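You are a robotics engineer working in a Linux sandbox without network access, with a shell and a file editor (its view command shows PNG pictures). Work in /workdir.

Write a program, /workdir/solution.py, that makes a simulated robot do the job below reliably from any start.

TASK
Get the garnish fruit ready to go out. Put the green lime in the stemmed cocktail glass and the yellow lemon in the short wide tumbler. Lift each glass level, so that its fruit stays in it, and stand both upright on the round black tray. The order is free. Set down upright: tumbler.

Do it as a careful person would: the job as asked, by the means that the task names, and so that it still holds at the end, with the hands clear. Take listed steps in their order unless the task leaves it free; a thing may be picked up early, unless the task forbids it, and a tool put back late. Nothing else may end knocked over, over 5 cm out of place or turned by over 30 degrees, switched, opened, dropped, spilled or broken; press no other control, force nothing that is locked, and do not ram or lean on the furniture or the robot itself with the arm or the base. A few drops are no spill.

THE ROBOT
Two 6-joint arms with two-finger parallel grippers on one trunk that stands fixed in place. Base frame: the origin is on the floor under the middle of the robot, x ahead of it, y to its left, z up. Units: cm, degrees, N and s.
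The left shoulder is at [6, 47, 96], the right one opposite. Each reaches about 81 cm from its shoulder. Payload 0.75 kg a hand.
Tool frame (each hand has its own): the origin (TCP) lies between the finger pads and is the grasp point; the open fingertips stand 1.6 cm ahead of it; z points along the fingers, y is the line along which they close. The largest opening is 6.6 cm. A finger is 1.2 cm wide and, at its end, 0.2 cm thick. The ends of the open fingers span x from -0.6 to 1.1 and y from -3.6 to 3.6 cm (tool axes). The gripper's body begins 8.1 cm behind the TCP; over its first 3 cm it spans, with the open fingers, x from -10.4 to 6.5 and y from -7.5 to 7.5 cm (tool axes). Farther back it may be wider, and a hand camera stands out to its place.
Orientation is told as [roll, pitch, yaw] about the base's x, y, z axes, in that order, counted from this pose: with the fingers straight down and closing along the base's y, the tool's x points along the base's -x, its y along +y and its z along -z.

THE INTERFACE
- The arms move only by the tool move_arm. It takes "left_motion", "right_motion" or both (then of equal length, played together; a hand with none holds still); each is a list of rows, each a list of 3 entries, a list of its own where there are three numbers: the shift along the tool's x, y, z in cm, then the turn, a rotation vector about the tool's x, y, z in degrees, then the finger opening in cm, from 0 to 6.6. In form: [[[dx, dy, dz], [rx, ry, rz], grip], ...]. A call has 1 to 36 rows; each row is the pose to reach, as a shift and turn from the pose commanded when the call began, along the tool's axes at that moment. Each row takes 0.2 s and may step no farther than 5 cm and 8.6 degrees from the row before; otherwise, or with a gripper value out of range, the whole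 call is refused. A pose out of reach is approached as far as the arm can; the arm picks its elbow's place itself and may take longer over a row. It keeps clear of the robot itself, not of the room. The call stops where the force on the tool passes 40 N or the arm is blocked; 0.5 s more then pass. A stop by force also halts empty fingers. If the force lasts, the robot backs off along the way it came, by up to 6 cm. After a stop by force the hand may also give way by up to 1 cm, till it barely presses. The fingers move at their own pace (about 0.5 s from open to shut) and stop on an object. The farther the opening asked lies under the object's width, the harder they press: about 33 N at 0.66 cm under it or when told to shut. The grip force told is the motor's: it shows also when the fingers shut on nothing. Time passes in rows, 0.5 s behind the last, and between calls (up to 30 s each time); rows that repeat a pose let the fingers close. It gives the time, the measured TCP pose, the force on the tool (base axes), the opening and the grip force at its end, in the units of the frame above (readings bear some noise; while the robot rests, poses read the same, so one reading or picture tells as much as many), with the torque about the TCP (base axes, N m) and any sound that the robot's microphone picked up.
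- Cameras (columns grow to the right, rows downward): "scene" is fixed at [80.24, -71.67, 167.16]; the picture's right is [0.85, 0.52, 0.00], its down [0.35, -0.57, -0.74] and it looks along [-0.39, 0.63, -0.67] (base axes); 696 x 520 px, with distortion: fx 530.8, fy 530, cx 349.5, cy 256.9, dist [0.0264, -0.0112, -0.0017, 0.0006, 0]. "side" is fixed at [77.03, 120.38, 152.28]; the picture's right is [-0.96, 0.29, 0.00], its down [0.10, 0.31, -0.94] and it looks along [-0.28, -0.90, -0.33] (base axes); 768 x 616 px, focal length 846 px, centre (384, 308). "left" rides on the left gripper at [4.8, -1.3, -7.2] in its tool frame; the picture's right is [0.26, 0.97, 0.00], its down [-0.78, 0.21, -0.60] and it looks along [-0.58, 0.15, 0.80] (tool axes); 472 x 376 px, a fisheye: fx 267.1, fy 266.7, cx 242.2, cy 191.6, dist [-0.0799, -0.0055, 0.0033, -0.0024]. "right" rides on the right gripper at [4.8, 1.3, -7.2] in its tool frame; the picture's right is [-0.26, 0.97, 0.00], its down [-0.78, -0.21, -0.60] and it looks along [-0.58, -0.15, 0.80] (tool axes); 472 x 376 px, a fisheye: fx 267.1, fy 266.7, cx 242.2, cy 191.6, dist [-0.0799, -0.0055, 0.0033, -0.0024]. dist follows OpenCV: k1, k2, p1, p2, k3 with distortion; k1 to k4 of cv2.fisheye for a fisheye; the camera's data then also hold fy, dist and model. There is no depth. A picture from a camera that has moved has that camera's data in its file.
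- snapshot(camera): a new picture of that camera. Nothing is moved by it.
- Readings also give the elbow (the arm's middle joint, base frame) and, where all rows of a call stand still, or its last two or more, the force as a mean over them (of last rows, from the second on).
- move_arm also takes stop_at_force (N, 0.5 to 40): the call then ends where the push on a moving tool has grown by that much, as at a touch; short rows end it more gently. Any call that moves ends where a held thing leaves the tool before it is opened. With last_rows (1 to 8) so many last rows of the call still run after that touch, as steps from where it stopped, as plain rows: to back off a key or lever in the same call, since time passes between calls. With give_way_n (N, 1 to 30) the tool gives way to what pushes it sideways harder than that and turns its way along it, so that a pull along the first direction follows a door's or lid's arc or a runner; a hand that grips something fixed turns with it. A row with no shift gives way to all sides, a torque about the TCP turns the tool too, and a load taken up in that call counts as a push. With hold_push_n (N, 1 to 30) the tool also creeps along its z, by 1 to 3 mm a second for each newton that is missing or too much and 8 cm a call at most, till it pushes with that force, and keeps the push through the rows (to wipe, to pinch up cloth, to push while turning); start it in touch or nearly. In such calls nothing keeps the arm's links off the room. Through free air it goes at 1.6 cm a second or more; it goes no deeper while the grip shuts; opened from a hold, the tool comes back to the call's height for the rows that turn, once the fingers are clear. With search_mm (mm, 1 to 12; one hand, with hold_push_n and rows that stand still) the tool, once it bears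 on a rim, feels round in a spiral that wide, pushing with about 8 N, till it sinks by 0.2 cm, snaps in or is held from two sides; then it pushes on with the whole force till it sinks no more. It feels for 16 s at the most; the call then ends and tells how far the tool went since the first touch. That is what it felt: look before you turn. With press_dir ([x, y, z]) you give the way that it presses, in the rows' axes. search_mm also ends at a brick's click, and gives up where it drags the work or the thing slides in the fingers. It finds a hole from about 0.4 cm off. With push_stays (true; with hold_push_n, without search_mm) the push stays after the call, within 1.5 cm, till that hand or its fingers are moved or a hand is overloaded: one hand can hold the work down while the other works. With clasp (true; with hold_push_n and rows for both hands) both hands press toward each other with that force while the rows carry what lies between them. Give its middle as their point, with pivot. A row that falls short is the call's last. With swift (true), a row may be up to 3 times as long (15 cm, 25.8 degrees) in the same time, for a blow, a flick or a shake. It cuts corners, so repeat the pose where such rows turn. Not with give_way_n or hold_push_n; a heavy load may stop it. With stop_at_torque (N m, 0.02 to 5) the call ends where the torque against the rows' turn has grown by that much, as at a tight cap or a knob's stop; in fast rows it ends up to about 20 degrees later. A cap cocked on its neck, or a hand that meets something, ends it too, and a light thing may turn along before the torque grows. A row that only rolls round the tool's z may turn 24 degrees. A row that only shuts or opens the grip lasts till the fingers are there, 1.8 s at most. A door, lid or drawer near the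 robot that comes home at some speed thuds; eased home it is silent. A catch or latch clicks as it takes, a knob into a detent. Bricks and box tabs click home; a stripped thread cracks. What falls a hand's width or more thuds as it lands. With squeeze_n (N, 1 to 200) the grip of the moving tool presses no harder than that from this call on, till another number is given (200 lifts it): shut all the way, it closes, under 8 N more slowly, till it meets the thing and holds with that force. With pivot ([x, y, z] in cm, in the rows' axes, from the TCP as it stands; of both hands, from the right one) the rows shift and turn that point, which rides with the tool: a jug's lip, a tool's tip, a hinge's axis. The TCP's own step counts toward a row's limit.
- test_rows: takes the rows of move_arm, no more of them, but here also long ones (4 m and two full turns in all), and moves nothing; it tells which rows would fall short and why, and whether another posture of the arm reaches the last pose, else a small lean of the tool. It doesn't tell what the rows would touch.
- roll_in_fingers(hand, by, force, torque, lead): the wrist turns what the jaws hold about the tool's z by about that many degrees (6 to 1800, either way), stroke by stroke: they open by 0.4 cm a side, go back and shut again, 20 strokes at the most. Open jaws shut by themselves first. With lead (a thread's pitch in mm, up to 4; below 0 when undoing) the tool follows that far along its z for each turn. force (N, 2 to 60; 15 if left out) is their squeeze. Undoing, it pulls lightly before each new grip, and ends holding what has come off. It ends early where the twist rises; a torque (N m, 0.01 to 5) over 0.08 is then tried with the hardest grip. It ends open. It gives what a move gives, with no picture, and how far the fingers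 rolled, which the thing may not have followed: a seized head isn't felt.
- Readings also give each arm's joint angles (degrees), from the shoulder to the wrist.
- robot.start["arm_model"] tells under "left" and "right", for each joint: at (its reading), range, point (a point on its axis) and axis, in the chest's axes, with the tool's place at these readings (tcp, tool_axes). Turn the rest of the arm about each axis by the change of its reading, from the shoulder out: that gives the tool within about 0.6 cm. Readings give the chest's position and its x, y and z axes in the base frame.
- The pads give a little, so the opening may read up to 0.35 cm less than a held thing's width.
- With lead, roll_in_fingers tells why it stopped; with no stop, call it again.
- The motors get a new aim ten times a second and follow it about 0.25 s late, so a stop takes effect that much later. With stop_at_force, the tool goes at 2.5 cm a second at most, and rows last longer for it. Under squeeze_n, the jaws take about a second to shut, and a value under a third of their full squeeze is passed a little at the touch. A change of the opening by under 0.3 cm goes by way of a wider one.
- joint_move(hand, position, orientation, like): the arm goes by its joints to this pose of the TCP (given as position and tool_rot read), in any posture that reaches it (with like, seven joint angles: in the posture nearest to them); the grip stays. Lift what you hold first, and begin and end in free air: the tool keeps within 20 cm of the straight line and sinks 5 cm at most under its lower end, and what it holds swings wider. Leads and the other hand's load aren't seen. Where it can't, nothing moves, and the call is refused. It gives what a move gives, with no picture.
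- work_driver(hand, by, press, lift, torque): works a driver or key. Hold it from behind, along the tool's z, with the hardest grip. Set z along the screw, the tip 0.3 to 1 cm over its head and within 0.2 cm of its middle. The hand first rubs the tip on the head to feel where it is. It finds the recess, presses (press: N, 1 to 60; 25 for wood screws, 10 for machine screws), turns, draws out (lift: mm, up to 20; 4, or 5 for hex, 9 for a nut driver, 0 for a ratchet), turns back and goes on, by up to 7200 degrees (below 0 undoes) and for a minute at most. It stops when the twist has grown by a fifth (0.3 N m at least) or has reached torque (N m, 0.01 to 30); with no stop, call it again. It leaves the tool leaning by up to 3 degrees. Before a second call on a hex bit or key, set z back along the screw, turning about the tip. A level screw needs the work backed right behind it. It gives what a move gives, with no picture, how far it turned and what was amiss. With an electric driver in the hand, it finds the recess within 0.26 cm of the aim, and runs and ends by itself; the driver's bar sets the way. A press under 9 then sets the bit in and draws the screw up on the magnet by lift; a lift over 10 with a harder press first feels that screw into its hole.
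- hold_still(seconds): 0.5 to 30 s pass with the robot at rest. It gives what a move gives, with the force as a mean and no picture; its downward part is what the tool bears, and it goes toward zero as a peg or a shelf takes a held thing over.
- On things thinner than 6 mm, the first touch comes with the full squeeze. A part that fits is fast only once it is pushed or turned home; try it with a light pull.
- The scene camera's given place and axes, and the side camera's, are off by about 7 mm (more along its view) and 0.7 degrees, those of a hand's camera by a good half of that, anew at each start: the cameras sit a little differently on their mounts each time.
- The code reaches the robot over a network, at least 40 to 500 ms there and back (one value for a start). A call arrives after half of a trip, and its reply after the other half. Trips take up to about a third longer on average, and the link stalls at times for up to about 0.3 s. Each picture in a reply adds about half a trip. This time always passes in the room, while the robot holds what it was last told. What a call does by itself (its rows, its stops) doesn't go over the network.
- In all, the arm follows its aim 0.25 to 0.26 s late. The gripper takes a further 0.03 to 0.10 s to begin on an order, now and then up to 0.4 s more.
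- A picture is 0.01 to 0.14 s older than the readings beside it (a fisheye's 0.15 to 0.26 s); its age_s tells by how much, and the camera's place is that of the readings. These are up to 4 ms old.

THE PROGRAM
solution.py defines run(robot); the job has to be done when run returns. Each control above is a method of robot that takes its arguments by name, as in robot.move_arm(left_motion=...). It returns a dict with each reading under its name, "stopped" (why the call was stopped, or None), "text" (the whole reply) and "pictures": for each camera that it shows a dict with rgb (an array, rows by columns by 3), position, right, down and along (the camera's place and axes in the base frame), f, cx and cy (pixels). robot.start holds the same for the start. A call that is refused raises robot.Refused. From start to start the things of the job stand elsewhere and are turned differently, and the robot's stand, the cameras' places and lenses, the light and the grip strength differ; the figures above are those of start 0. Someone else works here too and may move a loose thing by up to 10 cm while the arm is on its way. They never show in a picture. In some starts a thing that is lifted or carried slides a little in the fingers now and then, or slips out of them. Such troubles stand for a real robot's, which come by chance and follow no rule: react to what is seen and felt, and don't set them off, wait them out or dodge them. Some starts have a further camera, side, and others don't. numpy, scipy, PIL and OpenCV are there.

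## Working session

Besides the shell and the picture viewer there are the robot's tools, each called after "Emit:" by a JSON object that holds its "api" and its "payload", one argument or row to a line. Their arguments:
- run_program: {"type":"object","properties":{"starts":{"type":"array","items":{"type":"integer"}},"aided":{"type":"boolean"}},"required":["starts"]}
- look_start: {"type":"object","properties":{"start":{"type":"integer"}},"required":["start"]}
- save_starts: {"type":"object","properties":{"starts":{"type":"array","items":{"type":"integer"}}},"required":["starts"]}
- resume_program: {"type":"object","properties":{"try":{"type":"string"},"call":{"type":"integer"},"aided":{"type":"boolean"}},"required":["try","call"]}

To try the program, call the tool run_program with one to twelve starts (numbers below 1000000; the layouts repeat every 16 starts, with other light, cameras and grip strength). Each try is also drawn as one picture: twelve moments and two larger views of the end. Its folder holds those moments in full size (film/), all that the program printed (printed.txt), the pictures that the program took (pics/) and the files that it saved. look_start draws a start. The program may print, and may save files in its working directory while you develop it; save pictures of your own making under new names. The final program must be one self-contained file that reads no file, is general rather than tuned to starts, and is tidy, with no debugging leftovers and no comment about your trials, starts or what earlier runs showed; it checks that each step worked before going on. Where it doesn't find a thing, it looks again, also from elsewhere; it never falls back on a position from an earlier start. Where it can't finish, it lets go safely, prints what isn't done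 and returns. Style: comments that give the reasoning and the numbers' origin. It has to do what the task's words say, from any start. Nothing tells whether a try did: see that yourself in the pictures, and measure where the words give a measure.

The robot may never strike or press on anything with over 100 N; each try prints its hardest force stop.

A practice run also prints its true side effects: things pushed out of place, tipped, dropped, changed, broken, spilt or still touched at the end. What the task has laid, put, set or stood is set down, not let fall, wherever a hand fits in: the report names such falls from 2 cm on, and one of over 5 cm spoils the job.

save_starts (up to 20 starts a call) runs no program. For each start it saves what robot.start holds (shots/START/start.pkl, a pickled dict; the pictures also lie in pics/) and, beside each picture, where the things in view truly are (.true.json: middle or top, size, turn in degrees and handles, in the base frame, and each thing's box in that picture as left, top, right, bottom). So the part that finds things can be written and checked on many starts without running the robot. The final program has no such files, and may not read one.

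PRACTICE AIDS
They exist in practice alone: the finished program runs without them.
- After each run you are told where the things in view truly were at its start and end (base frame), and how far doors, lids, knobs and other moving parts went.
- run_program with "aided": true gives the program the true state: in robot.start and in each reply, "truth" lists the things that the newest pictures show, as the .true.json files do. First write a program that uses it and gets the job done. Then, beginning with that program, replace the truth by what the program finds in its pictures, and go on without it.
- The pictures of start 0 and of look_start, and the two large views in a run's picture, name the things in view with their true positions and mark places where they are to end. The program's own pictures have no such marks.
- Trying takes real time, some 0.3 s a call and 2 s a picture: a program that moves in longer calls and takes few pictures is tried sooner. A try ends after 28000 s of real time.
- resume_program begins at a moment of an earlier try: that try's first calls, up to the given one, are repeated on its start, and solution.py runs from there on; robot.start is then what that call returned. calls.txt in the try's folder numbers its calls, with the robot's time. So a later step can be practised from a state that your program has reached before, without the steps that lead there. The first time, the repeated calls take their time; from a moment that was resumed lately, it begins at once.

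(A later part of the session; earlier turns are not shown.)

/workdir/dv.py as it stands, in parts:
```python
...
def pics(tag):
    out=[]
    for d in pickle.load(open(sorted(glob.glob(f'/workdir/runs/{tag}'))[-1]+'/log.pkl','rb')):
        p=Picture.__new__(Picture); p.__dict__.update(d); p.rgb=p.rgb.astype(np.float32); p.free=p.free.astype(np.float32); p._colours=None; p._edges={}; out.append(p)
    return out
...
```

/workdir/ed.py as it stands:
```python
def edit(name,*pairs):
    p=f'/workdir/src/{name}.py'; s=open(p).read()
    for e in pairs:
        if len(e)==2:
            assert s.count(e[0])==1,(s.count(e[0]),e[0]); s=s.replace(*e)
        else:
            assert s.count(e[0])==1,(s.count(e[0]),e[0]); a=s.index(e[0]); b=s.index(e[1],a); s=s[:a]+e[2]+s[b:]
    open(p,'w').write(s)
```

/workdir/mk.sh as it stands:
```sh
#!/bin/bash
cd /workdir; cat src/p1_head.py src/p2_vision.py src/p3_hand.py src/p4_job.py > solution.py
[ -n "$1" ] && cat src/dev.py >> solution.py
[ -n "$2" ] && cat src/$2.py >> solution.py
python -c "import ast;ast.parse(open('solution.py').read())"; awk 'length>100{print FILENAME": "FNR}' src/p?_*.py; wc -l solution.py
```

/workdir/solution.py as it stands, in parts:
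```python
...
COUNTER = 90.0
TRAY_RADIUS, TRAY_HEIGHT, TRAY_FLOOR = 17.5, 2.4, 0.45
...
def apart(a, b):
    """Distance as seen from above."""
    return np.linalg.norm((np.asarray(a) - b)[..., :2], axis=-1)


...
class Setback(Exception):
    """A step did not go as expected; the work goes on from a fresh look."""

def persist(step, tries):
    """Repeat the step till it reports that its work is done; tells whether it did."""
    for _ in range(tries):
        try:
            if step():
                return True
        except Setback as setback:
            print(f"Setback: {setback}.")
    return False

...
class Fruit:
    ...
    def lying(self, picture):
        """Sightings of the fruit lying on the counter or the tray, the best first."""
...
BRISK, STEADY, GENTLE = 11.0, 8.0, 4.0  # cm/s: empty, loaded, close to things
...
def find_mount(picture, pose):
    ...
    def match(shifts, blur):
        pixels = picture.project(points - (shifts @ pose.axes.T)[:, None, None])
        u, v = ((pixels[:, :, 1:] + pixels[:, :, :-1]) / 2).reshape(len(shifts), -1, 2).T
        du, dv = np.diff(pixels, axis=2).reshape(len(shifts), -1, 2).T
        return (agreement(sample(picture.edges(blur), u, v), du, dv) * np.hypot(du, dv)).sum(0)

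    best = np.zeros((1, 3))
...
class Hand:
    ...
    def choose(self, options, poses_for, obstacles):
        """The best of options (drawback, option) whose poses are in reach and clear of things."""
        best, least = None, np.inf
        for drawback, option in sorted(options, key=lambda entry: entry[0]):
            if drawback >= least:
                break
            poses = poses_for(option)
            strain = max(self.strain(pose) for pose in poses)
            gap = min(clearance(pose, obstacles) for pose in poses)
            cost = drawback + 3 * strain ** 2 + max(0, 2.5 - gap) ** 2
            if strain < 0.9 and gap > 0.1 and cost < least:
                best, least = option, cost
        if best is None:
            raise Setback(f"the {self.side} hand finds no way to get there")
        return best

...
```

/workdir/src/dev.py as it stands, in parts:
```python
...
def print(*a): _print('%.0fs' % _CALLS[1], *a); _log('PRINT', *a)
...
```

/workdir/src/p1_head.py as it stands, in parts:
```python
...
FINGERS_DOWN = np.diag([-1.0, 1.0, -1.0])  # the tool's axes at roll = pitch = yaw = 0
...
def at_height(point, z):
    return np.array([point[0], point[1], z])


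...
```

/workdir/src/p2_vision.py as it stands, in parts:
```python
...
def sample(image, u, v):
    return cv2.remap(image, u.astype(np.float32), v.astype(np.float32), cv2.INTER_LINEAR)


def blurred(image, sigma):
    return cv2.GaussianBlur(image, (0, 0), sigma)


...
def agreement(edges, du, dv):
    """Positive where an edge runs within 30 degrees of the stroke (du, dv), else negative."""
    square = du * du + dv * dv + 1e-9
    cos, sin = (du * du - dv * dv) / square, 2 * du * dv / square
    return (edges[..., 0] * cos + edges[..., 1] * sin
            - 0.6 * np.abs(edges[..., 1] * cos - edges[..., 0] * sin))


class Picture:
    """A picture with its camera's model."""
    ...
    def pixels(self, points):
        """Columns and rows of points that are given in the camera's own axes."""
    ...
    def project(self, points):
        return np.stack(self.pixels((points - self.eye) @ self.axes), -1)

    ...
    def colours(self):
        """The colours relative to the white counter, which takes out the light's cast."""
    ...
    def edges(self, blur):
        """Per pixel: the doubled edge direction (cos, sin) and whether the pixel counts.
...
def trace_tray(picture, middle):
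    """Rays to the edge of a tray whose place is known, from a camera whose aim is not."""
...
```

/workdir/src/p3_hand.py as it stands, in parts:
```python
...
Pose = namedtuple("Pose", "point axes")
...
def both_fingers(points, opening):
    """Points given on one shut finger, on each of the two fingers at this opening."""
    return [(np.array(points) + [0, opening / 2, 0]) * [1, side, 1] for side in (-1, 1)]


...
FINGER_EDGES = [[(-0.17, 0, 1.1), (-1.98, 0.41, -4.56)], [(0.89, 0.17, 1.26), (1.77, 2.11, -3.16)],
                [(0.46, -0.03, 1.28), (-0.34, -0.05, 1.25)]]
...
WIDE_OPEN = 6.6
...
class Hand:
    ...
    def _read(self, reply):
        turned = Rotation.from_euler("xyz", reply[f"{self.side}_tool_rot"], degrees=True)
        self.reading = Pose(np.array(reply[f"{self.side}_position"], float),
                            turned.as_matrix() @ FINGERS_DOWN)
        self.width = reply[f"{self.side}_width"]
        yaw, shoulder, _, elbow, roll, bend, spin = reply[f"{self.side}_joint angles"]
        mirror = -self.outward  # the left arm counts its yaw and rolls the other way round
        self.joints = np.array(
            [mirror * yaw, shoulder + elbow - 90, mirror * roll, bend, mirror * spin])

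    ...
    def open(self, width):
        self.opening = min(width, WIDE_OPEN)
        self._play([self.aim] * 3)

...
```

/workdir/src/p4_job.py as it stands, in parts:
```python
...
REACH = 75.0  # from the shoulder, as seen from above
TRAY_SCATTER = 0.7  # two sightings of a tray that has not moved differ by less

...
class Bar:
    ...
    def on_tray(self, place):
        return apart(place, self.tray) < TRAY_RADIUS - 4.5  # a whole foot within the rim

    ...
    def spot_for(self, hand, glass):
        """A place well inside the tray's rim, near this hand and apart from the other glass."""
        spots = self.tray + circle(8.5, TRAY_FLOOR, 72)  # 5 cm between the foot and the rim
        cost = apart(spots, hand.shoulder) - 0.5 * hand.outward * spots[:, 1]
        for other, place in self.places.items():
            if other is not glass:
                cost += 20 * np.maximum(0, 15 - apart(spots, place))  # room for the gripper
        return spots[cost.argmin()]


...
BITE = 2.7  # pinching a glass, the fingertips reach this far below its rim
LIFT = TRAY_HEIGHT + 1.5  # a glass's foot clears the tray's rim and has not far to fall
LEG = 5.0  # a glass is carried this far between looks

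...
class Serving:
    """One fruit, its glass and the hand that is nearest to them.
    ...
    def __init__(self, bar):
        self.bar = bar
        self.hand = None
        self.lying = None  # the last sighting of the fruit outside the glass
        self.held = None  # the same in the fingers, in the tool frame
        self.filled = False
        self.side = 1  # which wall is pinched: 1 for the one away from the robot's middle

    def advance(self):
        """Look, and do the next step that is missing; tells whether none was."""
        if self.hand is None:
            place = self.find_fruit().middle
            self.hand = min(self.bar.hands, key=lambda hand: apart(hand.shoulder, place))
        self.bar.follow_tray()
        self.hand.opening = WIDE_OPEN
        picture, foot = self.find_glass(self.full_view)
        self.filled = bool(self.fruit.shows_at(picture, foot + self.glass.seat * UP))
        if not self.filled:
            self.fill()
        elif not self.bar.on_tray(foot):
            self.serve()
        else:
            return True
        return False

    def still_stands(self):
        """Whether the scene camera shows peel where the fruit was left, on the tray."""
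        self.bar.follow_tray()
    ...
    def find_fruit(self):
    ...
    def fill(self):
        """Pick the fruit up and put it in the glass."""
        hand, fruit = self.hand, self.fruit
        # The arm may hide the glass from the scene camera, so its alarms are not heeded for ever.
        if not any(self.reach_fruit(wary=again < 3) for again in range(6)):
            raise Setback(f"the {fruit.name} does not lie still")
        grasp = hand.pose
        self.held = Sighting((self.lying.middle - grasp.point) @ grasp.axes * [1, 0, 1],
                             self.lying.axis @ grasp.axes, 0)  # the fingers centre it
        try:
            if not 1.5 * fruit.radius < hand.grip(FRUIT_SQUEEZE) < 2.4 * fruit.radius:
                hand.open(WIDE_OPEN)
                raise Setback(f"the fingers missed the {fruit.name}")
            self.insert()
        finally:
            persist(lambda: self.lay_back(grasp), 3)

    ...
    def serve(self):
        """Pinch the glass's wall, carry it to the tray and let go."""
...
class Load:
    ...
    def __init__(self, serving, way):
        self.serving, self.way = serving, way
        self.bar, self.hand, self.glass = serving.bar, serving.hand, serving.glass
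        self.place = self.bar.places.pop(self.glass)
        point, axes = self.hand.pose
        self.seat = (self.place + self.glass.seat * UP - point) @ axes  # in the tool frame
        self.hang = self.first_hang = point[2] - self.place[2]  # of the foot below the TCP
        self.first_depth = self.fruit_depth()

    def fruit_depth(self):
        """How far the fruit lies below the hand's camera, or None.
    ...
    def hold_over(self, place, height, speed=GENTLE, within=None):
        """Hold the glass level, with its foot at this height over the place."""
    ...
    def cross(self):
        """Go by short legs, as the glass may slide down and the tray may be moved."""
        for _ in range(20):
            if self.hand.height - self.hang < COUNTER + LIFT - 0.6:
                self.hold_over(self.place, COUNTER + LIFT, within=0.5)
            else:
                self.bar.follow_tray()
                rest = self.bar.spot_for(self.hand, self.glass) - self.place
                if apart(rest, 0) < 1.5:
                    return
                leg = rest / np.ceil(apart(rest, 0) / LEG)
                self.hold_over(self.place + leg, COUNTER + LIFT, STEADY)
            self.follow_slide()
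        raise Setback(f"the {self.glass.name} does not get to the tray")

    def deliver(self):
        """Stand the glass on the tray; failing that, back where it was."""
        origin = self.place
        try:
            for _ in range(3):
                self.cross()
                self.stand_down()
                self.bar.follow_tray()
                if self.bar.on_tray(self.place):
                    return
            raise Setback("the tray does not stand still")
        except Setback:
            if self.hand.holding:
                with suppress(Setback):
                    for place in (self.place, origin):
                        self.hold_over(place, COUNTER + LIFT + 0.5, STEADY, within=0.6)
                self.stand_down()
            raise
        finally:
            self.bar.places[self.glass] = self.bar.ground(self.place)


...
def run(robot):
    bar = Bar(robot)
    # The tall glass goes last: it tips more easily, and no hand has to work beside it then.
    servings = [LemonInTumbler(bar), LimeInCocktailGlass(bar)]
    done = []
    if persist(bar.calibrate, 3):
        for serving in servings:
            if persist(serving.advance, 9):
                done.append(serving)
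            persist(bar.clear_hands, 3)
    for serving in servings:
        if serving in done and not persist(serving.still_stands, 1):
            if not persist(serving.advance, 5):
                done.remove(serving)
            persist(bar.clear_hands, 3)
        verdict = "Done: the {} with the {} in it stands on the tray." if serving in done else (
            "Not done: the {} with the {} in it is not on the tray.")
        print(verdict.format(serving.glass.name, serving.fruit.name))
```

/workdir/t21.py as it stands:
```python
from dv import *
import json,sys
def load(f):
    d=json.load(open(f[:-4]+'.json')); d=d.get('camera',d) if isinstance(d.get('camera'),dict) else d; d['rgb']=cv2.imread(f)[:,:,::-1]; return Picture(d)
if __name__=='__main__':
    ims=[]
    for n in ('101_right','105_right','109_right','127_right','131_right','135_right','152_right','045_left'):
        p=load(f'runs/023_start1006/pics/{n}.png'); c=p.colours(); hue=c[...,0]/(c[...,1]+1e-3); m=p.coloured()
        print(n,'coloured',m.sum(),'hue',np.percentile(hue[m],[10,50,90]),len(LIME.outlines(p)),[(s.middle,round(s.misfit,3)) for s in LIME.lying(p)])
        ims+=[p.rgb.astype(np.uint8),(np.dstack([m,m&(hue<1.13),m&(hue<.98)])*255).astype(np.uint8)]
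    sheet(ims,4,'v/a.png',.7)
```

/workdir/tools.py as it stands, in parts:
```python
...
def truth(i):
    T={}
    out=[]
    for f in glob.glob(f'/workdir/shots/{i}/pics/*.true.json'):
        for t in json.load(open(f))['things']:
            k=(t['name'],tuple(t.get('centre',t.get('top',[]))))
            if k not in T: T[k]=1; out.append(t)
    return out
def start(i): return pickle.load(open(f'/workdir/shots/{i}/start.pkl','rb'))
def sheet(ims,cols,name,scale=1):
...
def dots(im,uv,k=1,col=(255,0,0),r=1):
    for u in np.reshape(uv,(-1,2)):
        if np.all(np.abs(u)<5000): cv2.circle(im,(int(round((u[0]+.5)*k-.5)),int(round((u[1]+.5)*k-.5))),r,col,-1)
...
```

Emit:
{"api": "run_program", "payload": {
  "starts": [1006],
  "aided": true
}}

```text
start 1006: the program ran to its end; ended at 590 s after 509 calls; force stops 0; side effects: none; picture: runs/024_start1006/film.png
truly, at the start (base frame, cm): lime middle [37.8, -32.2, 92.3], turned 0.0 degrees; cocktail glass middle [56.0, -31.7, 97.0], turned 159.0 degrees; lemon middle [39.1, 22.8, 92.8], turned -115.0 degrees; tumbler middle [51.6, 20.8, 94.6], turned 176.0 degrees; round tray middle [46.0, -5.0, 91.3], turned -90.0 degrees; plastic cup middle [40.0, 61.0, 94.4], turned -90.0 degrees; plastic cup middle [36.0, 71.0, 94.4], turned 60.0 degrees; plastic cup middle [51.0, 61.0, 94.4], turned 10.0 degrees; sponge middle [37.0, -71.0, 91.6]; plastic cup middle [47.0, 70.0, 94.4], turned -40.0 degrees; lane five send button middle [62.9, -39.4, 90.2], slid to -0.0 (shut 0.0, open 0.2); tall glass middle [40.0, 84.0, 97.5], turned -90.0 degrees; lane one send button middle [65.0, 53.7, 90.2], slid to -0.0 (shut 0.0, open 0.2); lane two send button middle [62.1, 30.2, 90.2], slid to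 -0.0 (shut 0.0, open 0.2)
truly, at the end (base frame, cm): lime middle [43.8, -13.5, 102.1], turned 22.0 degrees; cocktail glass middle [43.7, -14.1, 97.4], turned 174.0 degrees; lemon middle [43.8, 4.5, 94.7], turned 107.0 degrees; tumbler middle [43.8, 4.4, 95.0], turned 156.0 degrees; round tray middle [46.0, -5.0, 91.3], turned -90.0 degrees; plastic cup middle [40.0, 61.0, 94.4], turned -90.0 degrees; plastic cup middle [36.0, 71.0, 94.4], turned 60.0 degrees; plastic cup middle [51.0, 61.0, 94.4], turned 10.0 degrees; sponge middle [37.0, -71.0, 91.6]; plastic cup middle [47.0, 70.0, 94.4], turned -40.0 degrees; lane five send button middle [62.9, -39.4, 90.2], slid to -0.0 (shut 0.0, open 0.2); tall glass middle [40.0, 84.0, 97.5], turned -90.0 degrees; lane two send button middle [62.1, 30.2, 90.2], slid to -0.0 (shut 0.0, open 0.2)
truly, parts that move: lane five send button slides from 0 (shut) to 2 (open) mm: -0 at the start, -0 to -0 on the way, -0 at the end; lane one send button slides from 0 (shut) to 2 (open) mm: -0 at the start, -0 to -0 on the way, -0 at the end; lane two send button slides from 0 (shut) to 2 (open) mm: -0 at the start, -0 to -0 on the way, -0 at the end; lane three send button slides from 0 (shut) to 2 (open) mm: -0 at the start, -0 to -0 on the way, -0 at the end; lane four send button slides from 0 (shut) to 2 (open) mm: -0 at the start, -0 to -0 on the way, -0 at the end; lane six send button slides from 0 (shut) to 2 (open) mm: -0 at the start, -0 to -0 on the way, -0 at the end
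153s Setback: the fingers missed the lime.
218s Setback: the lime does not lie still.
273s Setback: the lime does not lie still.
329s Setback: the lime does not lie still.
384s Setback: the lime does not lie still.
434s Setback: the lime does not lie still.
499s Setback: the fingers missed the lime.
590s Done: the tumbler with the lemon in it stands on the tray.
590s Not done: the cocktail glass with the lime in it is not on the tray.
```

```bash
cd /workdir && grep CAL runs/024*/log.txt | cut -c1-330; awk '$1>=98 && $1<=135' runs/024_start1006/log.txt | cut -c1-170; grep -h CAL runs/022*/log.txt runs/021*/log.txt | sed 's/array//g' | cut -c1-200
```

```text
 16  20.6 CAL tray err [ 1.93  1.25 -1.3 ] shift {'scene': array([ 2.24, -0.05,  0.  ]), 'side': array([1.94, 0.91, 0.  ])} [array([ 2.28, -0.05,  0.78,  2.72,  0.82]), array([-0.76,  0.46,  3.95, -1.08,  0.98])]
 98 123.7 l clear_hands  24 [ 30.1  46.9 115.7] e [ 0.  -0.1 -0.1] F12 w 6.59 q [  1 106  -2]  
 99 123.7    P41 SCENE lime err [ 2.36  0.82 -0.29] yaw 6 rise 2/0 mis 0.023
100 123.7    tray err [ 1.93  1.25 -1.3 ]
102 129.1 r find_glass  20 [ 50.3 -33.8 113.5] e [-0.1 -0.2 -0.1] F21 w 6.6 q [-4 78  0]  
103 129.1    P44 hand cocktail glass 0.77(+0.08) err [ 1.28  0.45 -0.97]
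103 129.1    P44 lime shows False
104 134.3 r fill/reach_fruit  22 [ 45.2 -32.3 111.9] e [-0.  -0.1  0.2] F14 w 6.6 q [ -4  90 -80]  
105 139.3 r fill/reach_fruit  22 [ 40.2 -31.5 110.2] e [ 0.  -0.1  0.2] F18 w 6.6 q [  -4   99 -161]  
106 140.5 r fill/reach_fruit  3 [ 40.1 -31.5 107.4] e [-0.  -0.1  0.3] F20 w 6.6 q [  -4   94 -161]  
107 140.5    P45 hand lime
108 140.5    P46 SCENE lime err [ 2.36  0.82 -0.28] yaw 6 rise 2/0 mis 0.024
109 140.5    seems moved False P47 truly 1.4
110 142.9 r fill/reach_fruit  6 [ 40.1 -31.3 100.4] e [-0.   0.1  0.3] F7 w 6.6 q [  -4   81 -161]  
111 142.9    P48 hand lime
112 142.9    P49 SCENE lime err [ 2.41  0.78 -0.23] yaw 5 rise 2/0 mis 0.026
113 142.9    seems moved False P50 truly 1.4
114 144.9 r fill/reach_fruit  4 [ 39.9 -31.4  96.9] e [-0.3  0.   0.3] F7 w 6.6 q [  -4   74 -161]  
115 144.9    P51 hand lime
116 144.9    P52 SCENE lime err [ 2.38  0.75 -0.25] yaw 15 rise 2/0 mis 0.061
117 144.9    seems moved False P53 truly 1.4
118 146.9 r fill/reach_fruit  4 [ 40.1 -31.5  93.2] e [-0.  -0.   0.1] F8 w 6.6 q [  -4   68 -170]  
119 151.5 r fill grip 5 [ 40.1 -31.6  92.9] e [-0.1 -0.1 -0.2] F6 w 0.0 q [  -4   68 -170] lime[36.5, -32.4, 92.3, 0] 
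120 153.1 r fill open 3 [ 40.1 -31.5  92.8] e [-0.1 -0.1 -0.3] F8 w 6.6 q [  -4   67 -170]  
120 153.1 PRINT Setback: the fingers missed the lime.
121 153.1    tray err [ 1.93  1.25 -1.3 ]
122 155.7 r find_glass  9 [ 39.9 -31.4 110. ] e [-0.2  0.1  0. ] F20 w 6.6 q [  -4   99 -170]  
123 160.9 r find_glass  23 [ 44.5 -32.3 111.9] e [-0.2  0.   0.2] F8 w 6.6 q [ -4  90 -85]  
124 166.1 r find_glass  23 [ 49.2 -33.6 113.8] e [-0.1  0.1  0.3] F10 w 6.6 q [-5 78  0]  
125 166.1    P55 hand cocktail glass 0.76(+0.08) err [ 1.28  0.44 -0.86]
125 166.1    P55 lime shows False
126 168.6 r fill/reach_fruit  8 [ 36.6 -32.5 109.9] e [ 0.2 -0.  -0.1] F16 w 6.6 q [-8 81 14]  
127 170.0 r fill/reach_fruit  4 [ 36.5 -32.5 106.7] e [ 0.  -0.1  0.1] F15 w 6.6 q [-8 75 14]  
128 170.0    P56 hand lime err [ 1.46  0.63 -0.84] yaw -7 rise 0/0 mis 0.023
129 171.3 r fill/reach_fruit  3 [ 36.6 -32.7 109.7] e [ 0.  -0.2 -0.3] F16 w 6.6 q [-8 81 13]  
130 173.9 r fill/reach_fruit  10 [ 38.  -31.8 110. ] e [ 0.  0. -0.] F19 w 6.6 q [-4 98 40]  
131 175.1 r fill/reach_fruit  3 [ 37.9 -31.7 107.2] e [-0.1  0.1  0.1] F19 w 6.6 q [-4 93 41]  
132 175.1    P57 hand lime err [ 1.1   0.26 -1.14] yaw -7 rise 0/0 mis 0.028
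133 175.1    seems moved False P58 truly 1.3
134 177.3 r fill/reach_fruit  6 [ 37.5 -32.2 100.2] e [-0.1 -0.1  0.1] F7 w 6.6 q [-4 79 40]  
135 177.3    P59 hand lime err [ 0.92  0.03 -1.38] yaw -8 rise 0/0 mis 0.025
 14  19.2 CAL tray err [ 0.16  0.02 -1.3 ] shift [-0.19  0.06  0.  ] [([ 1.09,  0.96, -2.65,  0.82, -0.48]), ([-0.48,  0.23,  0.54,  1.35, -0.3 ])]
 14  21.0 CAL tray err [ 0.16 -0.   -1.2 ] shift [ 0.03 -1.1   0.  ] [([ 0.24,  0.48, -0.69, -1.44, -1.07]), ([ 0.39,  0.34,  0.2 , -3.5 , -3.3 ])]
 14  26.0 CAL tray err [-0.13 -0.1  -1.2 ] shift [-0.92 -1.02  0.  ] [([ 0.69,  0.93, -1.8 , -1.43, -2.88]), ([-0.05, -0.04,  2.25, -1.18,  3.02])]
 14  21.3 CAL tray err [-0.   -0.08 -1.3 ] shift [ 0.37 -0.6   0.  ] [([ 0.53,  0.42, -1.71,  1.39, -1.84]), ([ 0.13,  0.41, -0.09, -0.91, -1.16])]
 14  24.7 CAL tray err [ 0.17 -0.42 -1.3 ] shift [-0.93  0.6   0.  ] [([ 0.2 , -0.27,  0.68,  2.26,  0.41]), ([ 1.48, -1.02, -6.85, -0.35, -1.9 ])]
 14  19.4 CAL tray err [ 0.84  0.31 -1.2 ] shift [0.41 1.14 0.  ] [([-0.92, -0.12,  4.55, -3.21, -4.27]), ([ 0.26, -0.64, -2.4 ,  0.38, -1.85])]
 14  20.6 CAL tray err [ 0.14 -0.21 -1.3 ] shift [ 1.64 -2.    0.  ] [([ 0.78,  0.4 , -2.12, -0.87, -2.76]), ([ 1.02, -0.71, -2.67, -1.67, -0.8 ])]
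 14  19.5 CAL tray err [ 0.71  0.   -1.3 ] shift [ 0.56 -0.37  0.  ] [([ 1.02,  0.79, -2.54, -1.62, -1.97]), ([-0.34,  0.57,  1.86, -4.15, -0.31])]
 14  23.0 CAL tray err [ 0.37 -0.14 -1.3 ] shift [ 0.51 -1.38  0.  ] [([ 0.39,  0.7 , -2.77, -1.3 , -2.14]), ([ 0.48,  0.19,  2.57, -3.88, -0.13])]
 14  21.4 CAL tray err [-0.1   0.42 -1.2 ] shift [1.02 0.54 0.  ] [([-0.59, -0.02,  1.7 , -0.57, -1.89]), ([-0.43,  0.68,  1.94,  1.16,  0.7 ])]
 14  20.6 CAL tray err [-0.49 -0.8  -1.3 ] shift [-0.27 -0.4   0.  ] [([-1.56, -0.61,  1.86, -1.26, -0.91]), ([-1.05,  0.41,  6.78, -0.79,  3.17])]
 14  19.8 CAL tray err [ 0.22  0.01 -1.3 ] shift [0.99 0.58 0.  ] [([-0.13,  0.07, -0.45, -0.66, -0.25]), ([ 0.25,  0.12,  0.14, -1.06,  0.82])]
 14  21.6 CAL tray err [ 0.04 -0.51 -1.3 ] shift [-0.29 -0.62  0.  ] [([ 0.5 ,  0.47, -2.63,  1.17,  1.12]), ([ 0.38, -0.29, -5.27,  0.39,  0.26])]
 14  21.8 CAL tray err [ 0.24  0.24 -1.3 ] shift [-1.17  0.98  0.  ] [([0.57, 0.09, 1.39, 2.75, 2.97]), ([-0.18,  0.54,  1.29, -0.88,  3.18])]
 14  23.5 CAL tray err [ 0.2   0.13 -1.3 ] shift [1.25 0.67 0.  ] [([ 0.44, -0.04,  0.01,  2.77,  1.92]), ([-0.67,  0.29,  3.9 ,  0.23, -0.35])]
 14  23.6 CAL tray err [ 0.07 -0.06 -1.3 ] shift [-0.67 -0.54  0.  ] [([ 0.68,  0.33, -2.31,  0.05,  0.94]), ([-0.79,  0.  , -0.23,  4.93,  0.63])]
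```

```bash
cd /workdir && cat > t22.py <<'E'
from dv import *
for d in sorted(glob.glob('runs/02[124]*')):
    P=pics(d[5:]); o=[]
    for side,s in (('left',-1),('right',1)):
        p=[p for p in P if p.fisheye and p.hand[4]==side][0]; o.append((p.eye-p.hand[0])@p.hand[1]-[4.8,1.3*s,-7.2])
    print(d[5:],*o)
P=pics('024_start1006'); ims=[]
t=at_height(P[0].truth['round tray']['centre'],90)
for p in P:
    if p.fisheye and 'calibrate' in p.where:
        im=(p.rgb*(.7+.3*p.free[...,None])).astype(np.uint8); r=trace_tray(p,t+[-.3,1.3,0]); dots(im,np.stack(p.pixels(r),-1),1,(255,0,0))
        ends=np.vstack(both_fingers(FINGER_EDGES,WIDE_OPEN)); pts=p.hand[0]+np.linspace(ends[:,0],ends[:,1],17,axis=1)@p.hand[1].T; dots(im,p.project(pts).reshape(-1,2),1,(0,255,0)); ims.append(im)
sheet(ims,3,'v/a.png',1)
E
python t22.py
```

```text
021_start103 [ 0.27  0.24 -0.85] [-0.84  0.18  0.02]
021_start104 [ 0.29  0.12 -0.14] [0.11 0.04 0.78]
021_start105 [-0.18  0.02 -0.57] [-0.07 -0.11 -0.  ]
021_start106 [-0.63  0.44  0.52] [-0.    0.05 -0.09]
021_start108 [ 0.09 -0.02 -0.28] [ 0.5   0.12 -0.92]
021_start109 [ 0.22 -0.03  0.13] [ 0.27 -0.01 -0.22]
021_start110 [-0.29 -0.01 -0.2 ] [-0.59 -0.27  0.12]
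021_start111 [ 0.06 -0.19 -0.43] [ 0.23 -0.04 -0.2 ]
022_start208 [ 0.22  0.18 -0.3 ] [-0.3  -0.19  0.12]
022_start209 [-0.69  0.3  -0.01] [ 0.21  0.68 -1.01]
022_start210 [-0.03  0.03 -0.26] [ 0.09 -0.71 -0.04]
022_start211 [-0.64  0.44  0.47] [ 0.14 -0.04 -0.77]
022_start212 [-0.6   0.71  0.47] [-0.15  0.02 -0.26]
022_start213 [ 0.37  0.25 -0.79] [-0.01 -0.06 -0.22]
022_start214 [-0.1   0.04 -0.28] [-0.34 -0.27  0.65]
022_start215 [ 0.43  0.27 -0.13] [ 0.06 -0.44 -0.  ]
024_start1006 [-0.17  0.19  0.18] [-0.38 -0.07  1.2 ]
```

View /workdir/v/a.png

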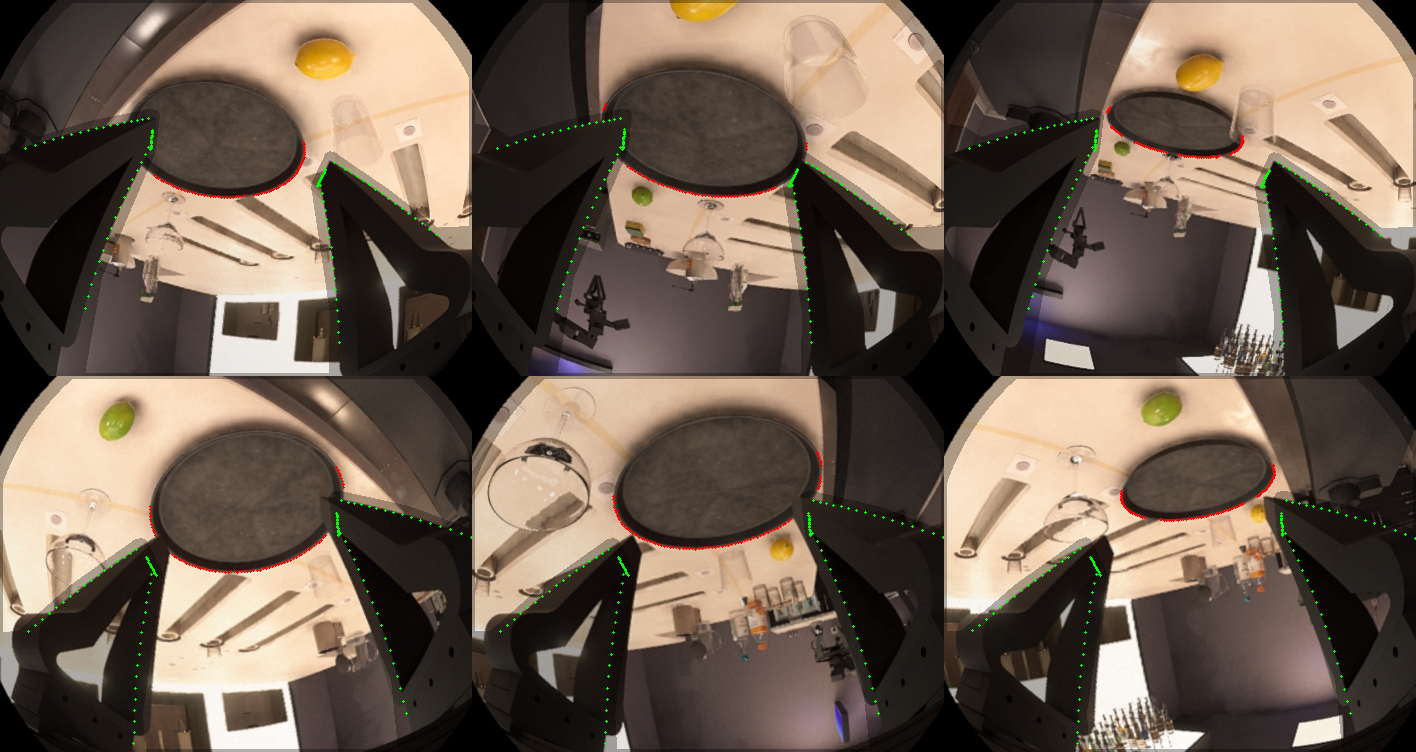

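```bash
cd /workdir && cat > t23.py <<'E'
from dv import *
from t21 import load
import re,os
from multiprocessing import Pool
runs={}
for d in sorted(glob.glob('runs/0[12]*')):
    if int(d[5:8])>=12 and os.path.exists(d+'/pics/003_left.png')|os.path.exists(d+'/pics/004_left.png'): runs[int(d.split('start')[1])]=d
def tool_pictures(d,side):
    fs=sorted(glob.glob(f'{d}/pics/*_{side}.png'))[:4]; P=[load(f) for f in fs]; s=1 if side=='right' else -1
    for p in P:
        p.eye=np.array([4.8,1.3*s,-7.2]); a=np.array([[-.2588*s,.9659,0],[-.776,-.208*s,-.596],[-.576,-.154*s,.803]]).T; u,_,v=np.linalg.svd(a); p.axes=u@v
    return P
def mount(P,prior=0):
    ends = np.vstack(both_fingers(FINGER_EDGES, WIDE_OPEN)); points=np.linspace(ends[:, 0], ends[:, 1], 17, axis=1)
    def match(shifts, blur):
        E=np.mean([p.edges(blur) for p in P],axis=0)
        pixels = P[0].project(points - shifts[:, None, None])
        u, v = ((pixels[:, :, 1:] + pixels[:, :, :-1]) / 2).reshape(len(shifts), -1, 2).T
        du, dv = np.diff(pixels, axis=2).reshape(len(shifts), -1, 2).T
        L=np.hypot(du, dv); return (agreement(sample(E, u, v), du, dv) * L).sum(0)/(L.sum(0) if prior else 600)
    best = np.zeros((1, 3))
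    for step, count, blur in ((0.15, 10 if prior else 8, 4.0), (0.06, 2, 2.0), (0.025, 2, 1.0), (0.01, 2, 0.7)):
        steps = step * np.array(list(product(range(-count, count + 1), repeat=3)))
        shifts = (best[:, None] + steps).reshape(-1, 3); m=match(shifts, blur)
        best = shifts[np.argsort(-m)[:12]]
    return best[0],m.max()
def job(a):
    n,side=a; P=tool_pictures(runs[n],side)
    return n,side,mount(P[:1]),mount(P[1:]),mount(P[1:],1),mount(P[:1],1)
if __name__=='__main__':
    cv2.setNumThreads(1)
    R=Pool(8).map(job,[(n,s) for n in sorted(runs) for s in ('left','right')]); print(len(R))
    for n,side,*m in R:
        d=[np.abs(x[0]-m[2][0]).max() for x in m]
        if max(d)>.12 or m[2][1]<.9: print(n,side,*['%s %.2f'%x for x in m])
    print(np.percentile([r[4][1] for r in R],[0,10,50,100]),np.std([r[4][0] for r in R],axis=0),np.abs([r[4][0] for r in R]).max(0))
E
nproc; python t23.py
```

```text
2
68
2 right [ 0.11 -0.2   0.22] 1.79 [-0.17 -0.47  0.8 ] 1.45 [ 0.11 -0.2   0.18] 1.39 [ 0.11 -0.2   0.21] 1.76
3 right [ 0.34 -0.09 -0.41] 1.80 [-0.28 -0.16  1.37] 1.42 [ 0.35 -0.09 -0.45] 1.43 [ 0.34 -0.09 -0.42] 1.89
5 right [-0.36 -0.2   0.41] 1.72 [-0.64 -0.47  1.01] 1.55 [-0.36 -0.18  0.34] 1.40 [-0.36 -0.2   0.4 ] 1.61
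6 left [ 0.1  -0.1  -0.54] 1.74 [-0.51 -0.03  1.29] 1.40 [ 0.1  -0.1  -0.55] 1.42 [ 0.1  -0.1  -0.54] 1.82
11 left [-0.21  0.    0.37] 1.92 [-0.43  0.3   1.26] 1.40 [-0.21  0.    0.34] 1.35 [-0.21  0.    0.36] 1.83
11 right [ 0.83  0.46 -0.34] 1.75 [0.58 0.24 0.11] 1.28 [ 0.82  0.46 -0.34] 1.38 [ 0.83  0.46 -0.34] 1.90
100 left [ 0.17 -0.08 -0.04] 1.76 [-0.06  0.16  0.73] 1.36 [ 0.17 -0.08 -0.07] 1.46 [ 0.17 -0.08 -0.04] 1.77
100 right [ 0.   -0.21 -0.4 ] 1.74 [-0.23 -0.47  0.51] 1.41 [ 0.   -0.21 -0.41] 1.58 [ 0.01 -0.21 -0.41] 1.79
104 left [ 0.28  0.11 -0.15] 1.81 [0.02 0.36 0.49] 1.30 [ 0.27  0.11 -0.13] 1.41 [ 0.29  0.11 -0.17] 1.85
108 right [ 0.49  0.14 -0.92] 1.72 [ 0.23 -0.11 -0.4 ] 1.28 [ 0.48  0.14 -0.95] 1.37 [ 0.49  0.14 -0.93] 1.91
110 left [-0.3  -0.04 -0.22] 1.70 [-0.51  0.26  0.74] 1.42 [-0.3  -0.03 -0.22] 1.45 [-0.3  -0.04 -0.22] 1.70
209 right [ 0.18  0.7  -0.96] 1.66 [-0.44  0.6   0.97] 1.23 [ 0.2   0.7  -0.99] 1.52 [ 0.2   0.7  -0.99] 1.85
210 right [ 0.08 -0.69 -0.04] 1.92 [-0.24 -0.96  0.7 ] 1.50 [ 0.08 -0.69 -0.04] 1.49 [ 0.08 -0.69 -0.04] 1.91
212 right [-0.16  0.03 -0.26] 1.72 [-0.41 -0.23  0.34] 1.42 [-0.16  0.03 -0.3 ] 1.54 [-0.16  0.03 -0.29] 1.74
213 left [-0.28  0.27  1.1 ] 1.73 [ 0.35  0.21 -0.79] 1.37 [ 0.37  0.21 -0.87] 1.52 [ 0.36  0.23 -0.82] 1.79
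214 left [-0.12  0.03 -0.28] 1.94 [-0.36  0.29  0.34] 1.43 [-0.1   0.02 -0.31] 1.58 [-0.1   0.02 -0.32] 1.98
1000 right [ 0.35 -0.28 -0.53] 1.85 [ 0.06 -0.54  0.2 ] 1.39 [ 0.34 -0.28 -0.5 ] 1.49 [ 0.35 -0.28 -0.53] 1.96
1001 right [ 0.48  0.16 -0.87] 1.61 [-0.15  0.09  0.96] 1.38 [ 0.48  0.16 -0.89] 1.40 [ 0.48  0.16 -0.87] 1.78
1007 right [-0.01 -0.3   0.12] 1.86 [-0.31 -0.57  0.74] 1.44 [ 0.   -0.29  0.04] 1.39 [-0.01 -0.3   0.11] 1.82
[1.32 1.38 1.48 1.71] [0.35 0.26 0.43] [0.86 0.7  0.99]
```

Emit:
{"api": "save_starts", "payload": {
  "starts": [300,301,302,303,304,305,306,307,308,309,310,311,312,313,314,315,316,317,318,1006]
}}

```text
shots/300: start.pkl, pics/000_scene.true.json, pics/000_right.true.json, pics/000_left.true.json, pics/000_side.true.json
shots/301: start.pkl, pics/000_scene.true.json, pics/000_right.true.json, pics/000_left.true.json, pics/000_side.true.json
shots/302: start.pkl, pics/000_scene.true.json, pics/000_right.true.json, pics/000_left.true.json, pics/000_side.true.json
shots/303: start.pkl, pics/000_scene.true.json, pics/000_right.true.json, pics/000_left.true.json, pics/000_side.true.json
shots/304: start.pkl, pics/000_scene.true.json, pics/000_right.true.json, pics/000_left.true.json, pics/000_side.true.json
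shots/305: start.pkl, pics/000_scene.true.json, pics/000_right.true.json, pics/000_left.true.json, pics/000_side.true.json
shots/306: start.pkl, pics/000_scene.true.json, pics/000_right.true.json, pics/000_left.true.json, pics/000_side.true.json
shots/307: start.pkl, pics/000_scene.true.json, pics/000_right.true.json, pics/000_left.true.json, pics/000_side.true.json
shots/308: start.pkl, pics/000_scene.true.json, pics/000_right.true.json, pics/000_left.true.json, pics/000_side.true.json
shots/309: start.pkl, pics/000_scene.true.json, pics/000_right.true.json, pics/000_left.true.json, pics/000_side.true.json
shots/310: start.pkl, pics/000_scene.true.json, pics/000_right.true.json, pics/000_left.true.json, pics/000_side.true.json
shots/311: start.pkl, pics/000_scene.true.json, pics/000_right.true.json, pics/000_left.true.json, pics/000_side.true.json
shots/312: start.pkl, pics/000_scene.true.json, pics/000_right.true.json, pics/000_left.true.json, pics/000_side.true.json
shots/313: start.pkl, pics/000_scene.true.json, pics/000_right.true.json, pics/000_left.true.json, pics/000_side.true.json
shots/314: start.pkl, pics/000_scene.true.json, pics/000_right.true.json, pics/000_left.true.json, pics/000_side.true.json
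shots/315: start.pkl, pics/000_scene.true.json, pics/000_right.true.json, pics/000_left.true.json, pics/000_side.true.json
shots/316: start.pkl, pics/000_scene.true.json, pics/000_right.true.json, pics/000_left.true.json, pics/000_side.true.json
shots/317: start.pkl, pics/000_scene.true.json, pics/000_right.true.json, pics/000_left.true.json, pics/000_side.true.json
shots/318: start.pkl, pics/000_scene.true.json, pics/000_right.true.json, pics/000_left.true.json, pics/000_side.true.json
shots/1006: start.pkl, pics/000_scene.true.json, pics/000_right.true.json, pics/000_left.true.json, pics/000_side.true.json
```

Emit:
{"api": "save_starts", "payload": {
  "starts": [320,321,322,323,324,325,326,327,328,329,330,331,332,333,334,335,336,337,338,339]
}}

```text
shots/320: start.pkl, pics/000_scene.true.json, pics/000_right.true.json, pics/000_left.true.json, pics/000_side.true.json
shots/321: start.pkl, pics/000_scene.true.json, pics/000_right.true.json, pics/000_left.true.json, pics/000_side.true.json
shots/322: start.pkl, pics/000_scene.true.json, pics/000_right.true.json, pics/000_left.true.json, pics/000_side.true.json
shots/323: start.pkl, pics/000_scene.true.json, pics/000_right.true.json, pics/000_left.true.json, pics/000_side.true.json
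shots/324: start.pkl, pics/000_scene.true.json, pics/000_right.true.json, pics/000_left.true.json, pics/000_side.true.json
shots/325: start.pkl, pics/000_scene.true.json, pics/000_right.true.json, pics/000_left.true.json, pics/000_side.true.json
shots/326: start.pkl, pics/000_scene.true.json, pics/000_right.true.json, pics/000_left.true.json, pics/000_side.true.json
shots/327: start.pkl, pics/000_scene.true.json, pics/000_right.true.json, pics/000_left.true.json, pics/000_side.true.json
shots/328: start.pkl, pics/000_scene.true.json, pics/000_right.true.json, pics/000_left.true.json, pics/000_side.true.json
shots/329: start.pkl, pics/000_scene.true.json, pics/000_right.true.json, pics/000_left.true.json, pics/000_side.true.json
shots/330: start.pkl, pics/000_scene.true.json, pics/000_right.true.json, pics/000_left.true.json, pics/000_side.true.json
shots/331: start.pkl, pics/000_scene.true.json, pics/000_right.true.json, pics/000_left.true.json, pics/000_side.true.json
shots/332: start.pkl, pics/000_scene.true.json, pics/000_right.true.json, pics/000_left.true.json, pics/000_side.true.json
shots/333: start.pkl, pics/000_scene.true.json, pics/000_right.true.json, pics/000_left.true.json, pics/000_side.true.json
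shots/334: start.pkl, pics/000_scene.true.json, pics/000_right.true.json, pics/000_left.true.json, pics/000_side.true.json
shots/335: start.pkl, pics/000_scene.true.json, pics/000_right.true.json, pics/000_left.true.json, pics/000_side.true.json
shots/336: start.pkl, pics/000_scene.true.json, pics/000_right.true.json, pics/000_left.true.json, pics/000_side.true.json
shots/337: start.pkl, pics/000_scene.true.json, pics/000_right.true.json, pics/000_left.true.json, pics/000_side.true.json
shots/338: start.pkl, pics/000_scene.true.json, pics/000_right.true.json, pics/000_left.true.json, pics/000_side.true.json
shots/339: start.pkl, pics/000_scene.true.json, pics/000_right.true.json, pics/000_left.true.json, pics/000_side.true.json
```

```bash
cd /workdir && ls shots | wc -l; cat > t24.py <<'E'
from dv import *
import os
from multiprocessing import Pool
def mount(picture,pose):
    ends = np.vstack(both_fingers(FINGER_EDGES, WIDE_OPEN))
    points = pose.point + np.linspace(ends[:, 0], ends[:, 1], 17, axis=1) @ pose.axes.T
    def match(shifts, blur):
        pixels = picture.project(points - (shifts @ pose.axes.T)[:, None, None])
        u, v = ((pixels[:, :, 1:] + pixels[:, :, :-1]) / 2).reshape(len(shifts), -1, 2).T
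        du, dv = np.diff(pixels, axis=2).reshape(len(shifts), -1, 2).T
        return np.average(agreement(sample(picture.edges(blur), u, v), du, dv),0,np.hypot(du, dv))
    out=[]
    for k in range(2):
      best = np.zeros((1, 3))
      for step, count, blur in ((0.15, 10, 4.0), (0.06, 2, 2.0), (0.025, 2, 1.0), (0.01, 2, 0.7)):
        steps = step * np.array(list(product(range(-count, count + 1), repeat=3)))
        shifts = (best[:, None] + steps).reshape(-1, 3); m=match(shifts, blur)
        if out: m[np.linalg.norm(shifts-out[0][0],axis=1)<.5]=0
        best = shifts[np.argsort(-m)[:12]]
        if blur==4: c=m.max()
      out.append((best[0],m.max(),c))
    return out
def job(n):
    s=start(n); R=[]
    for side in ('left','right'):
        pose=Pose(np.array(s[side+'_position']),Rotation.from_euler('xyz',s[side+'_tool_rot'],degrees=True).as_matrix()@FINGERS_DOWN)
        R.append((n,side,*mount(Picture(s['pictures'][side]),pose)))
    return R
if __name__=='__main__':
    cv2.setNumThreads(1)
    R=sum(Pool(2).map(job,sorted(int(n) for n in os.listdir('shots'))),[]); print(len(R))
    for r in sorted(R,key=lambda r:r[2][1]-r[3][1])[:5]+sorted(R,key=lambda r:r[2][2]-r[3][2])[:5]+[r for r in R if r[0]==1006]: print(*r[:2],*['%s %.2f %.3f'%x for x in r[2:]])
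    print(np.percentile([r[2][1] for r in R],[0,10,50,100]),np.std([r[2][0] for r in R],axis=0),np.abs([r[2][0] for r in R]).max(0))
E
python t24.py
```

```text
56
112
15 right [-0.33  0.24  0.35] 1.61 0.559 [-0.78  0.42  1.51] 1.52 0.544
310 right [ 0.33  0.5  -0.03] 1.59 0.665 [0.13 0.28 0.58] 1.46 0.631
333 right [-0.14  0.18 -0.01] 1.62 0.576 [-0.38 -0.07  0.72] 1.47 0.522
320 left [-0.32  0.21 -0.24] 1.70 0.564 [-0.58  0.48  0.52] 1.53 0.550
312 right [ 0.84 -0.1  -0.53] 1.61 0.691 [ 0.57 -0.33  0.21] 1.45 0.654
13 left [0.1  0.25 0.13] 1.67 0.597 [-0.16  0.51  0.86] 1.44 0.597
323 left [-0.52  0.32 -0.02] 1.87 0.566 [-0.78  0.6   0.69] 1.49 0.566
325 right [ 0.22 -0.24  0.13] 1.57 0.551 [-0.04 -0.49  0.82] 1.34 0.551
336 left [-0.07  0.07  0.41] 1.69 0.559 [-0.32  0.34  0.99] 1.39 0.559
309 right [ 0.26 -0.07 -0.4 ] 1.67 0.564 [ 0.03 -0.3   0.34] 1.45 0.554
1006 left [-0.25  0.15  0.28] 1.68 0.574 [-0.51  0.42  0.91] 1.41 0.522
1006 right [ 0.14  0.01 -0.6 ] 1.82 0.627 [-0.12 -0.24  0.03] 1.45 0.558
[1.52 1.64 1.79 2.02] [0.35 0.27 0.36] [0.84 0.66 0.91]
```

```bash
cd /workdir && python - <<'E'
s=open('t24.py').read()
s=s.replace("""        return np.average(agreement(sample(picture.edges(blur), u, v), du, dv),0,np.hypot(du, dv))
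""","""        return np.average(agreement(sample(picture.edges(blur), u, v), du, dv) + sample(blurred(outline, blur), u, v),0,np.hypot(du, dv))
""").replace("    def match(shifts, blur):","""    outline = cv2.morphologyEx(np.minimum(picture.colours().mean(axis=2), 0.5), cv2.MORPH_GRADIENT, np.ones((5, 5))) * 4
    def match(shifts, blur):""")
open('t25.py','w').write(s)
E
python t25.py
```

```text
112
310 right [ 0.33  0.49 -0.  ] 2.63 1.234 [0.14 0.29 0.59] 2.38 1.166
312 right [ 0.8  -0.11 -0.43] 2.69 1.259 [ 0.57 -0.33  0.23] 2.38 1.179
315 right [ 0.37  0.01 -0.24] 2.91 1.193 [ 0.14 -0.23  0.51] 2.54 1.135
333 right [-0.15  0.17  0.05] 2.77 1.160 [-0.37 -0.07  0.76] 2.39 1.043
12 right [-0.39 -0.08  0.01] 2.85 1.110 [-0.6  -0.35  0.8 ] 2.46 1.025
11 right [ 0.81  0.43 -0.23] 3.15 1.258 [0.61 0.23 0.43] 2.46 1.237
326 right [ 0.46  0.12 -0.73] 3.05 1.172 [ 0.23 -0.12  0.05] 2.39 1.137
13 left [0.1  0.25 0.18] 2.77 1.129 [-0.15  0.49  0.97] 2.33 1.081
317 right [-0.17 -0.38 -0.39] 2.68 1.017 [-0.55 -0.17  0.86] 2.02 0.967
339 right [ 0.25 -0.34  0.29] 2.83 1.010 [-0.04 -0.59  0.91] 2.09 0.956
1006 left [-0.25  0.15  0.29] 2.96 1.195 [-0.48  0.42  1.08] 2.20 0.999
1006 right [ 0.14  0.01 -0.59] 2.97 1.207 [-0.12 -0.24  0.04] 2.27 1.097
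[2.63 2.79 3.   3.46] [0.35 0.27 0.36] [0.81 0.66 0.89]
```

```bash
cd /workdir && python - <<'E'
from ed import edit
edit('p3_hand',
("""17, axis=1) @ pose.axes.T

    def match(shifts, blur):""","""17, axis=1) @ pose.axes.T
    # The step from black to white tells the fingers' outline from their inner edges.
    brightness = np.minimum(picture.colours().mean(axis=2), 0.5)
    outline = 4 * cv2.morphologyEx(brightness, cv2.MORPH_GRADIENT, np.ones((5, 5), np.uint8))

    def match(shifts, blur):"""),
("""        return (agreement(sample(picture.edges(blur), u, v), du, dv) * np.hypot(du, dv)).sum(0)
""","""        fits = agreement(sample(picture.edges(blur), u, v), du, dv)
        return np.average(fits + sample(blurred(outline, blur), u, v), 0, np.hypot(du, dv))
"""),
("""    best = np.zeros((1, 3))
    for step, count, blur in ((0.15, 8, 4.0),""","""    best = np.zeros((1, 3))  # coarse to fine, over four times a mount's usual error
    for step, count, blur in ((0.15, 10, 4.0),"""),
("""raise Setback(f"the {self.side} hand finds no way to get there")""","""raise NoWay(f"the {self.side} hand finds no way to get there")"""))
edit('p1_head',("""

def persist(""","""

class NoWay(Setback):
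    \"\"\"No pose for a step is in reach and clear of things.\"\"\"


def persist("""),("    return False\n\n","    return False\n\n\n"))
edit('p4_job',
("        self.filled = False\n","        self.filled = self.done = False\n"),
("""        if not self.filled:
            self.fill()
        elif not self.bar.on_tray(foot):
            self.serve()
        else:
            return True
        return False
""","""        if self.filled and self.bar.on_tray(foot):
            return True
        if not self.filled:
            try:
                self.fill()
                return False
            except NoWay:  # if the fruit has rolled against the glass, the glass goes first
                if self.bar.on_tray(foot) or apart(self.lying.middle, foot) > ELBOW_ROOM:
                    raise
        self.serve()
        return False
"""),
("20 * np.maximum(0, 15 - apart(spots, place))  # room for the gripper","20 * np.maximum(0, ELBOW_ROOM - apart(spots, place))"),
("TRAY_SCATTER = 0.7","ELBOW_ROOM = 15.0  # half the gripper's width and a glass's radius, with 2 cm to spare\nTRAY_SCATTER = 0.7"),
("""        hand, fruit = self.hand, self.fruit
        # The arm may""","""        hand, fruit = self.hand, self.fruit
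        if self.held:  # it has been handled since it was seen
            self.find_fruit()
        # The arm may"""),
("""    \"\"\"A filled glass that has just been pinched, on its way to the tray.\"\"\"""","""    \"\"\"A glass that has just been pinched, on its way to the tray.\"\"\""""),
("""        self.first_depth = self.fruit_depth()
""","""        self.first_depth = self.fruit_depth() if serving.filled else None
        # The foot clears the tray's rim, or the fruit if that lies about, and has not far to fall.
        self.level = COUNTER + 1.5 + (TRAY_HEIGHT if serving.filled else 2 * serving.fruit.radius)
"""),
("LIFT = TRAY_HEIGHT + 1.5  # a glass's foot clears the tray's rim and has not far to fall\n",""),
("< COUNTER + LIFT - 0.6:\n                self.hold_over(self.place, COUNTER + LIFT, within=0.5)","< self.level - 0.6:\n                self.hold_over(self.place, self.level, within=0.5)"),
("self.place + leg, COUNTER + LIFT, STEADY","self.place + leg, self.level, STEADY"),
("COUNTER + LIFT + 0.5","self.level + 0.5"))
s=open('src/p4_job.py').read(); s=s[:s.index("    done = []\n")]+'''    if persist(bar.calibrate, 3):
        for serving in 2 * servings:  # the second round checks the first, and makes up for it
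            if not (serving.done and persist(serving.still_stands, 1)):
                serving.done = persist(serving.advance, 7)
                persist(bar.clear_hands, 3)
    for serving in servings:
        verdict, stands = ("Done", "stands") if serving.done else ("Not done", "does not stand")
        print(f"{verdict}: the {serving.glass.name} {stands} on the tray "
              f"with the {serving.fruit.name} in it.")
'''
open('src/p4_job.py','w').write(s)
open('src/inj2.py','w').write('''
# ======================= the glass goes first (not in the final program)
_fill = Serving.fill
def fill(self):
    if not self.bar.on_tray(self.bar.places[self.glass]):
        try: self.serve()
        finally: pass
        return
    _fill(self)
Serving.fill = fill
''')
E
./mk.sh dev inj2; grep -n LIFT solution.py
```

```text
1534 solution.py
```

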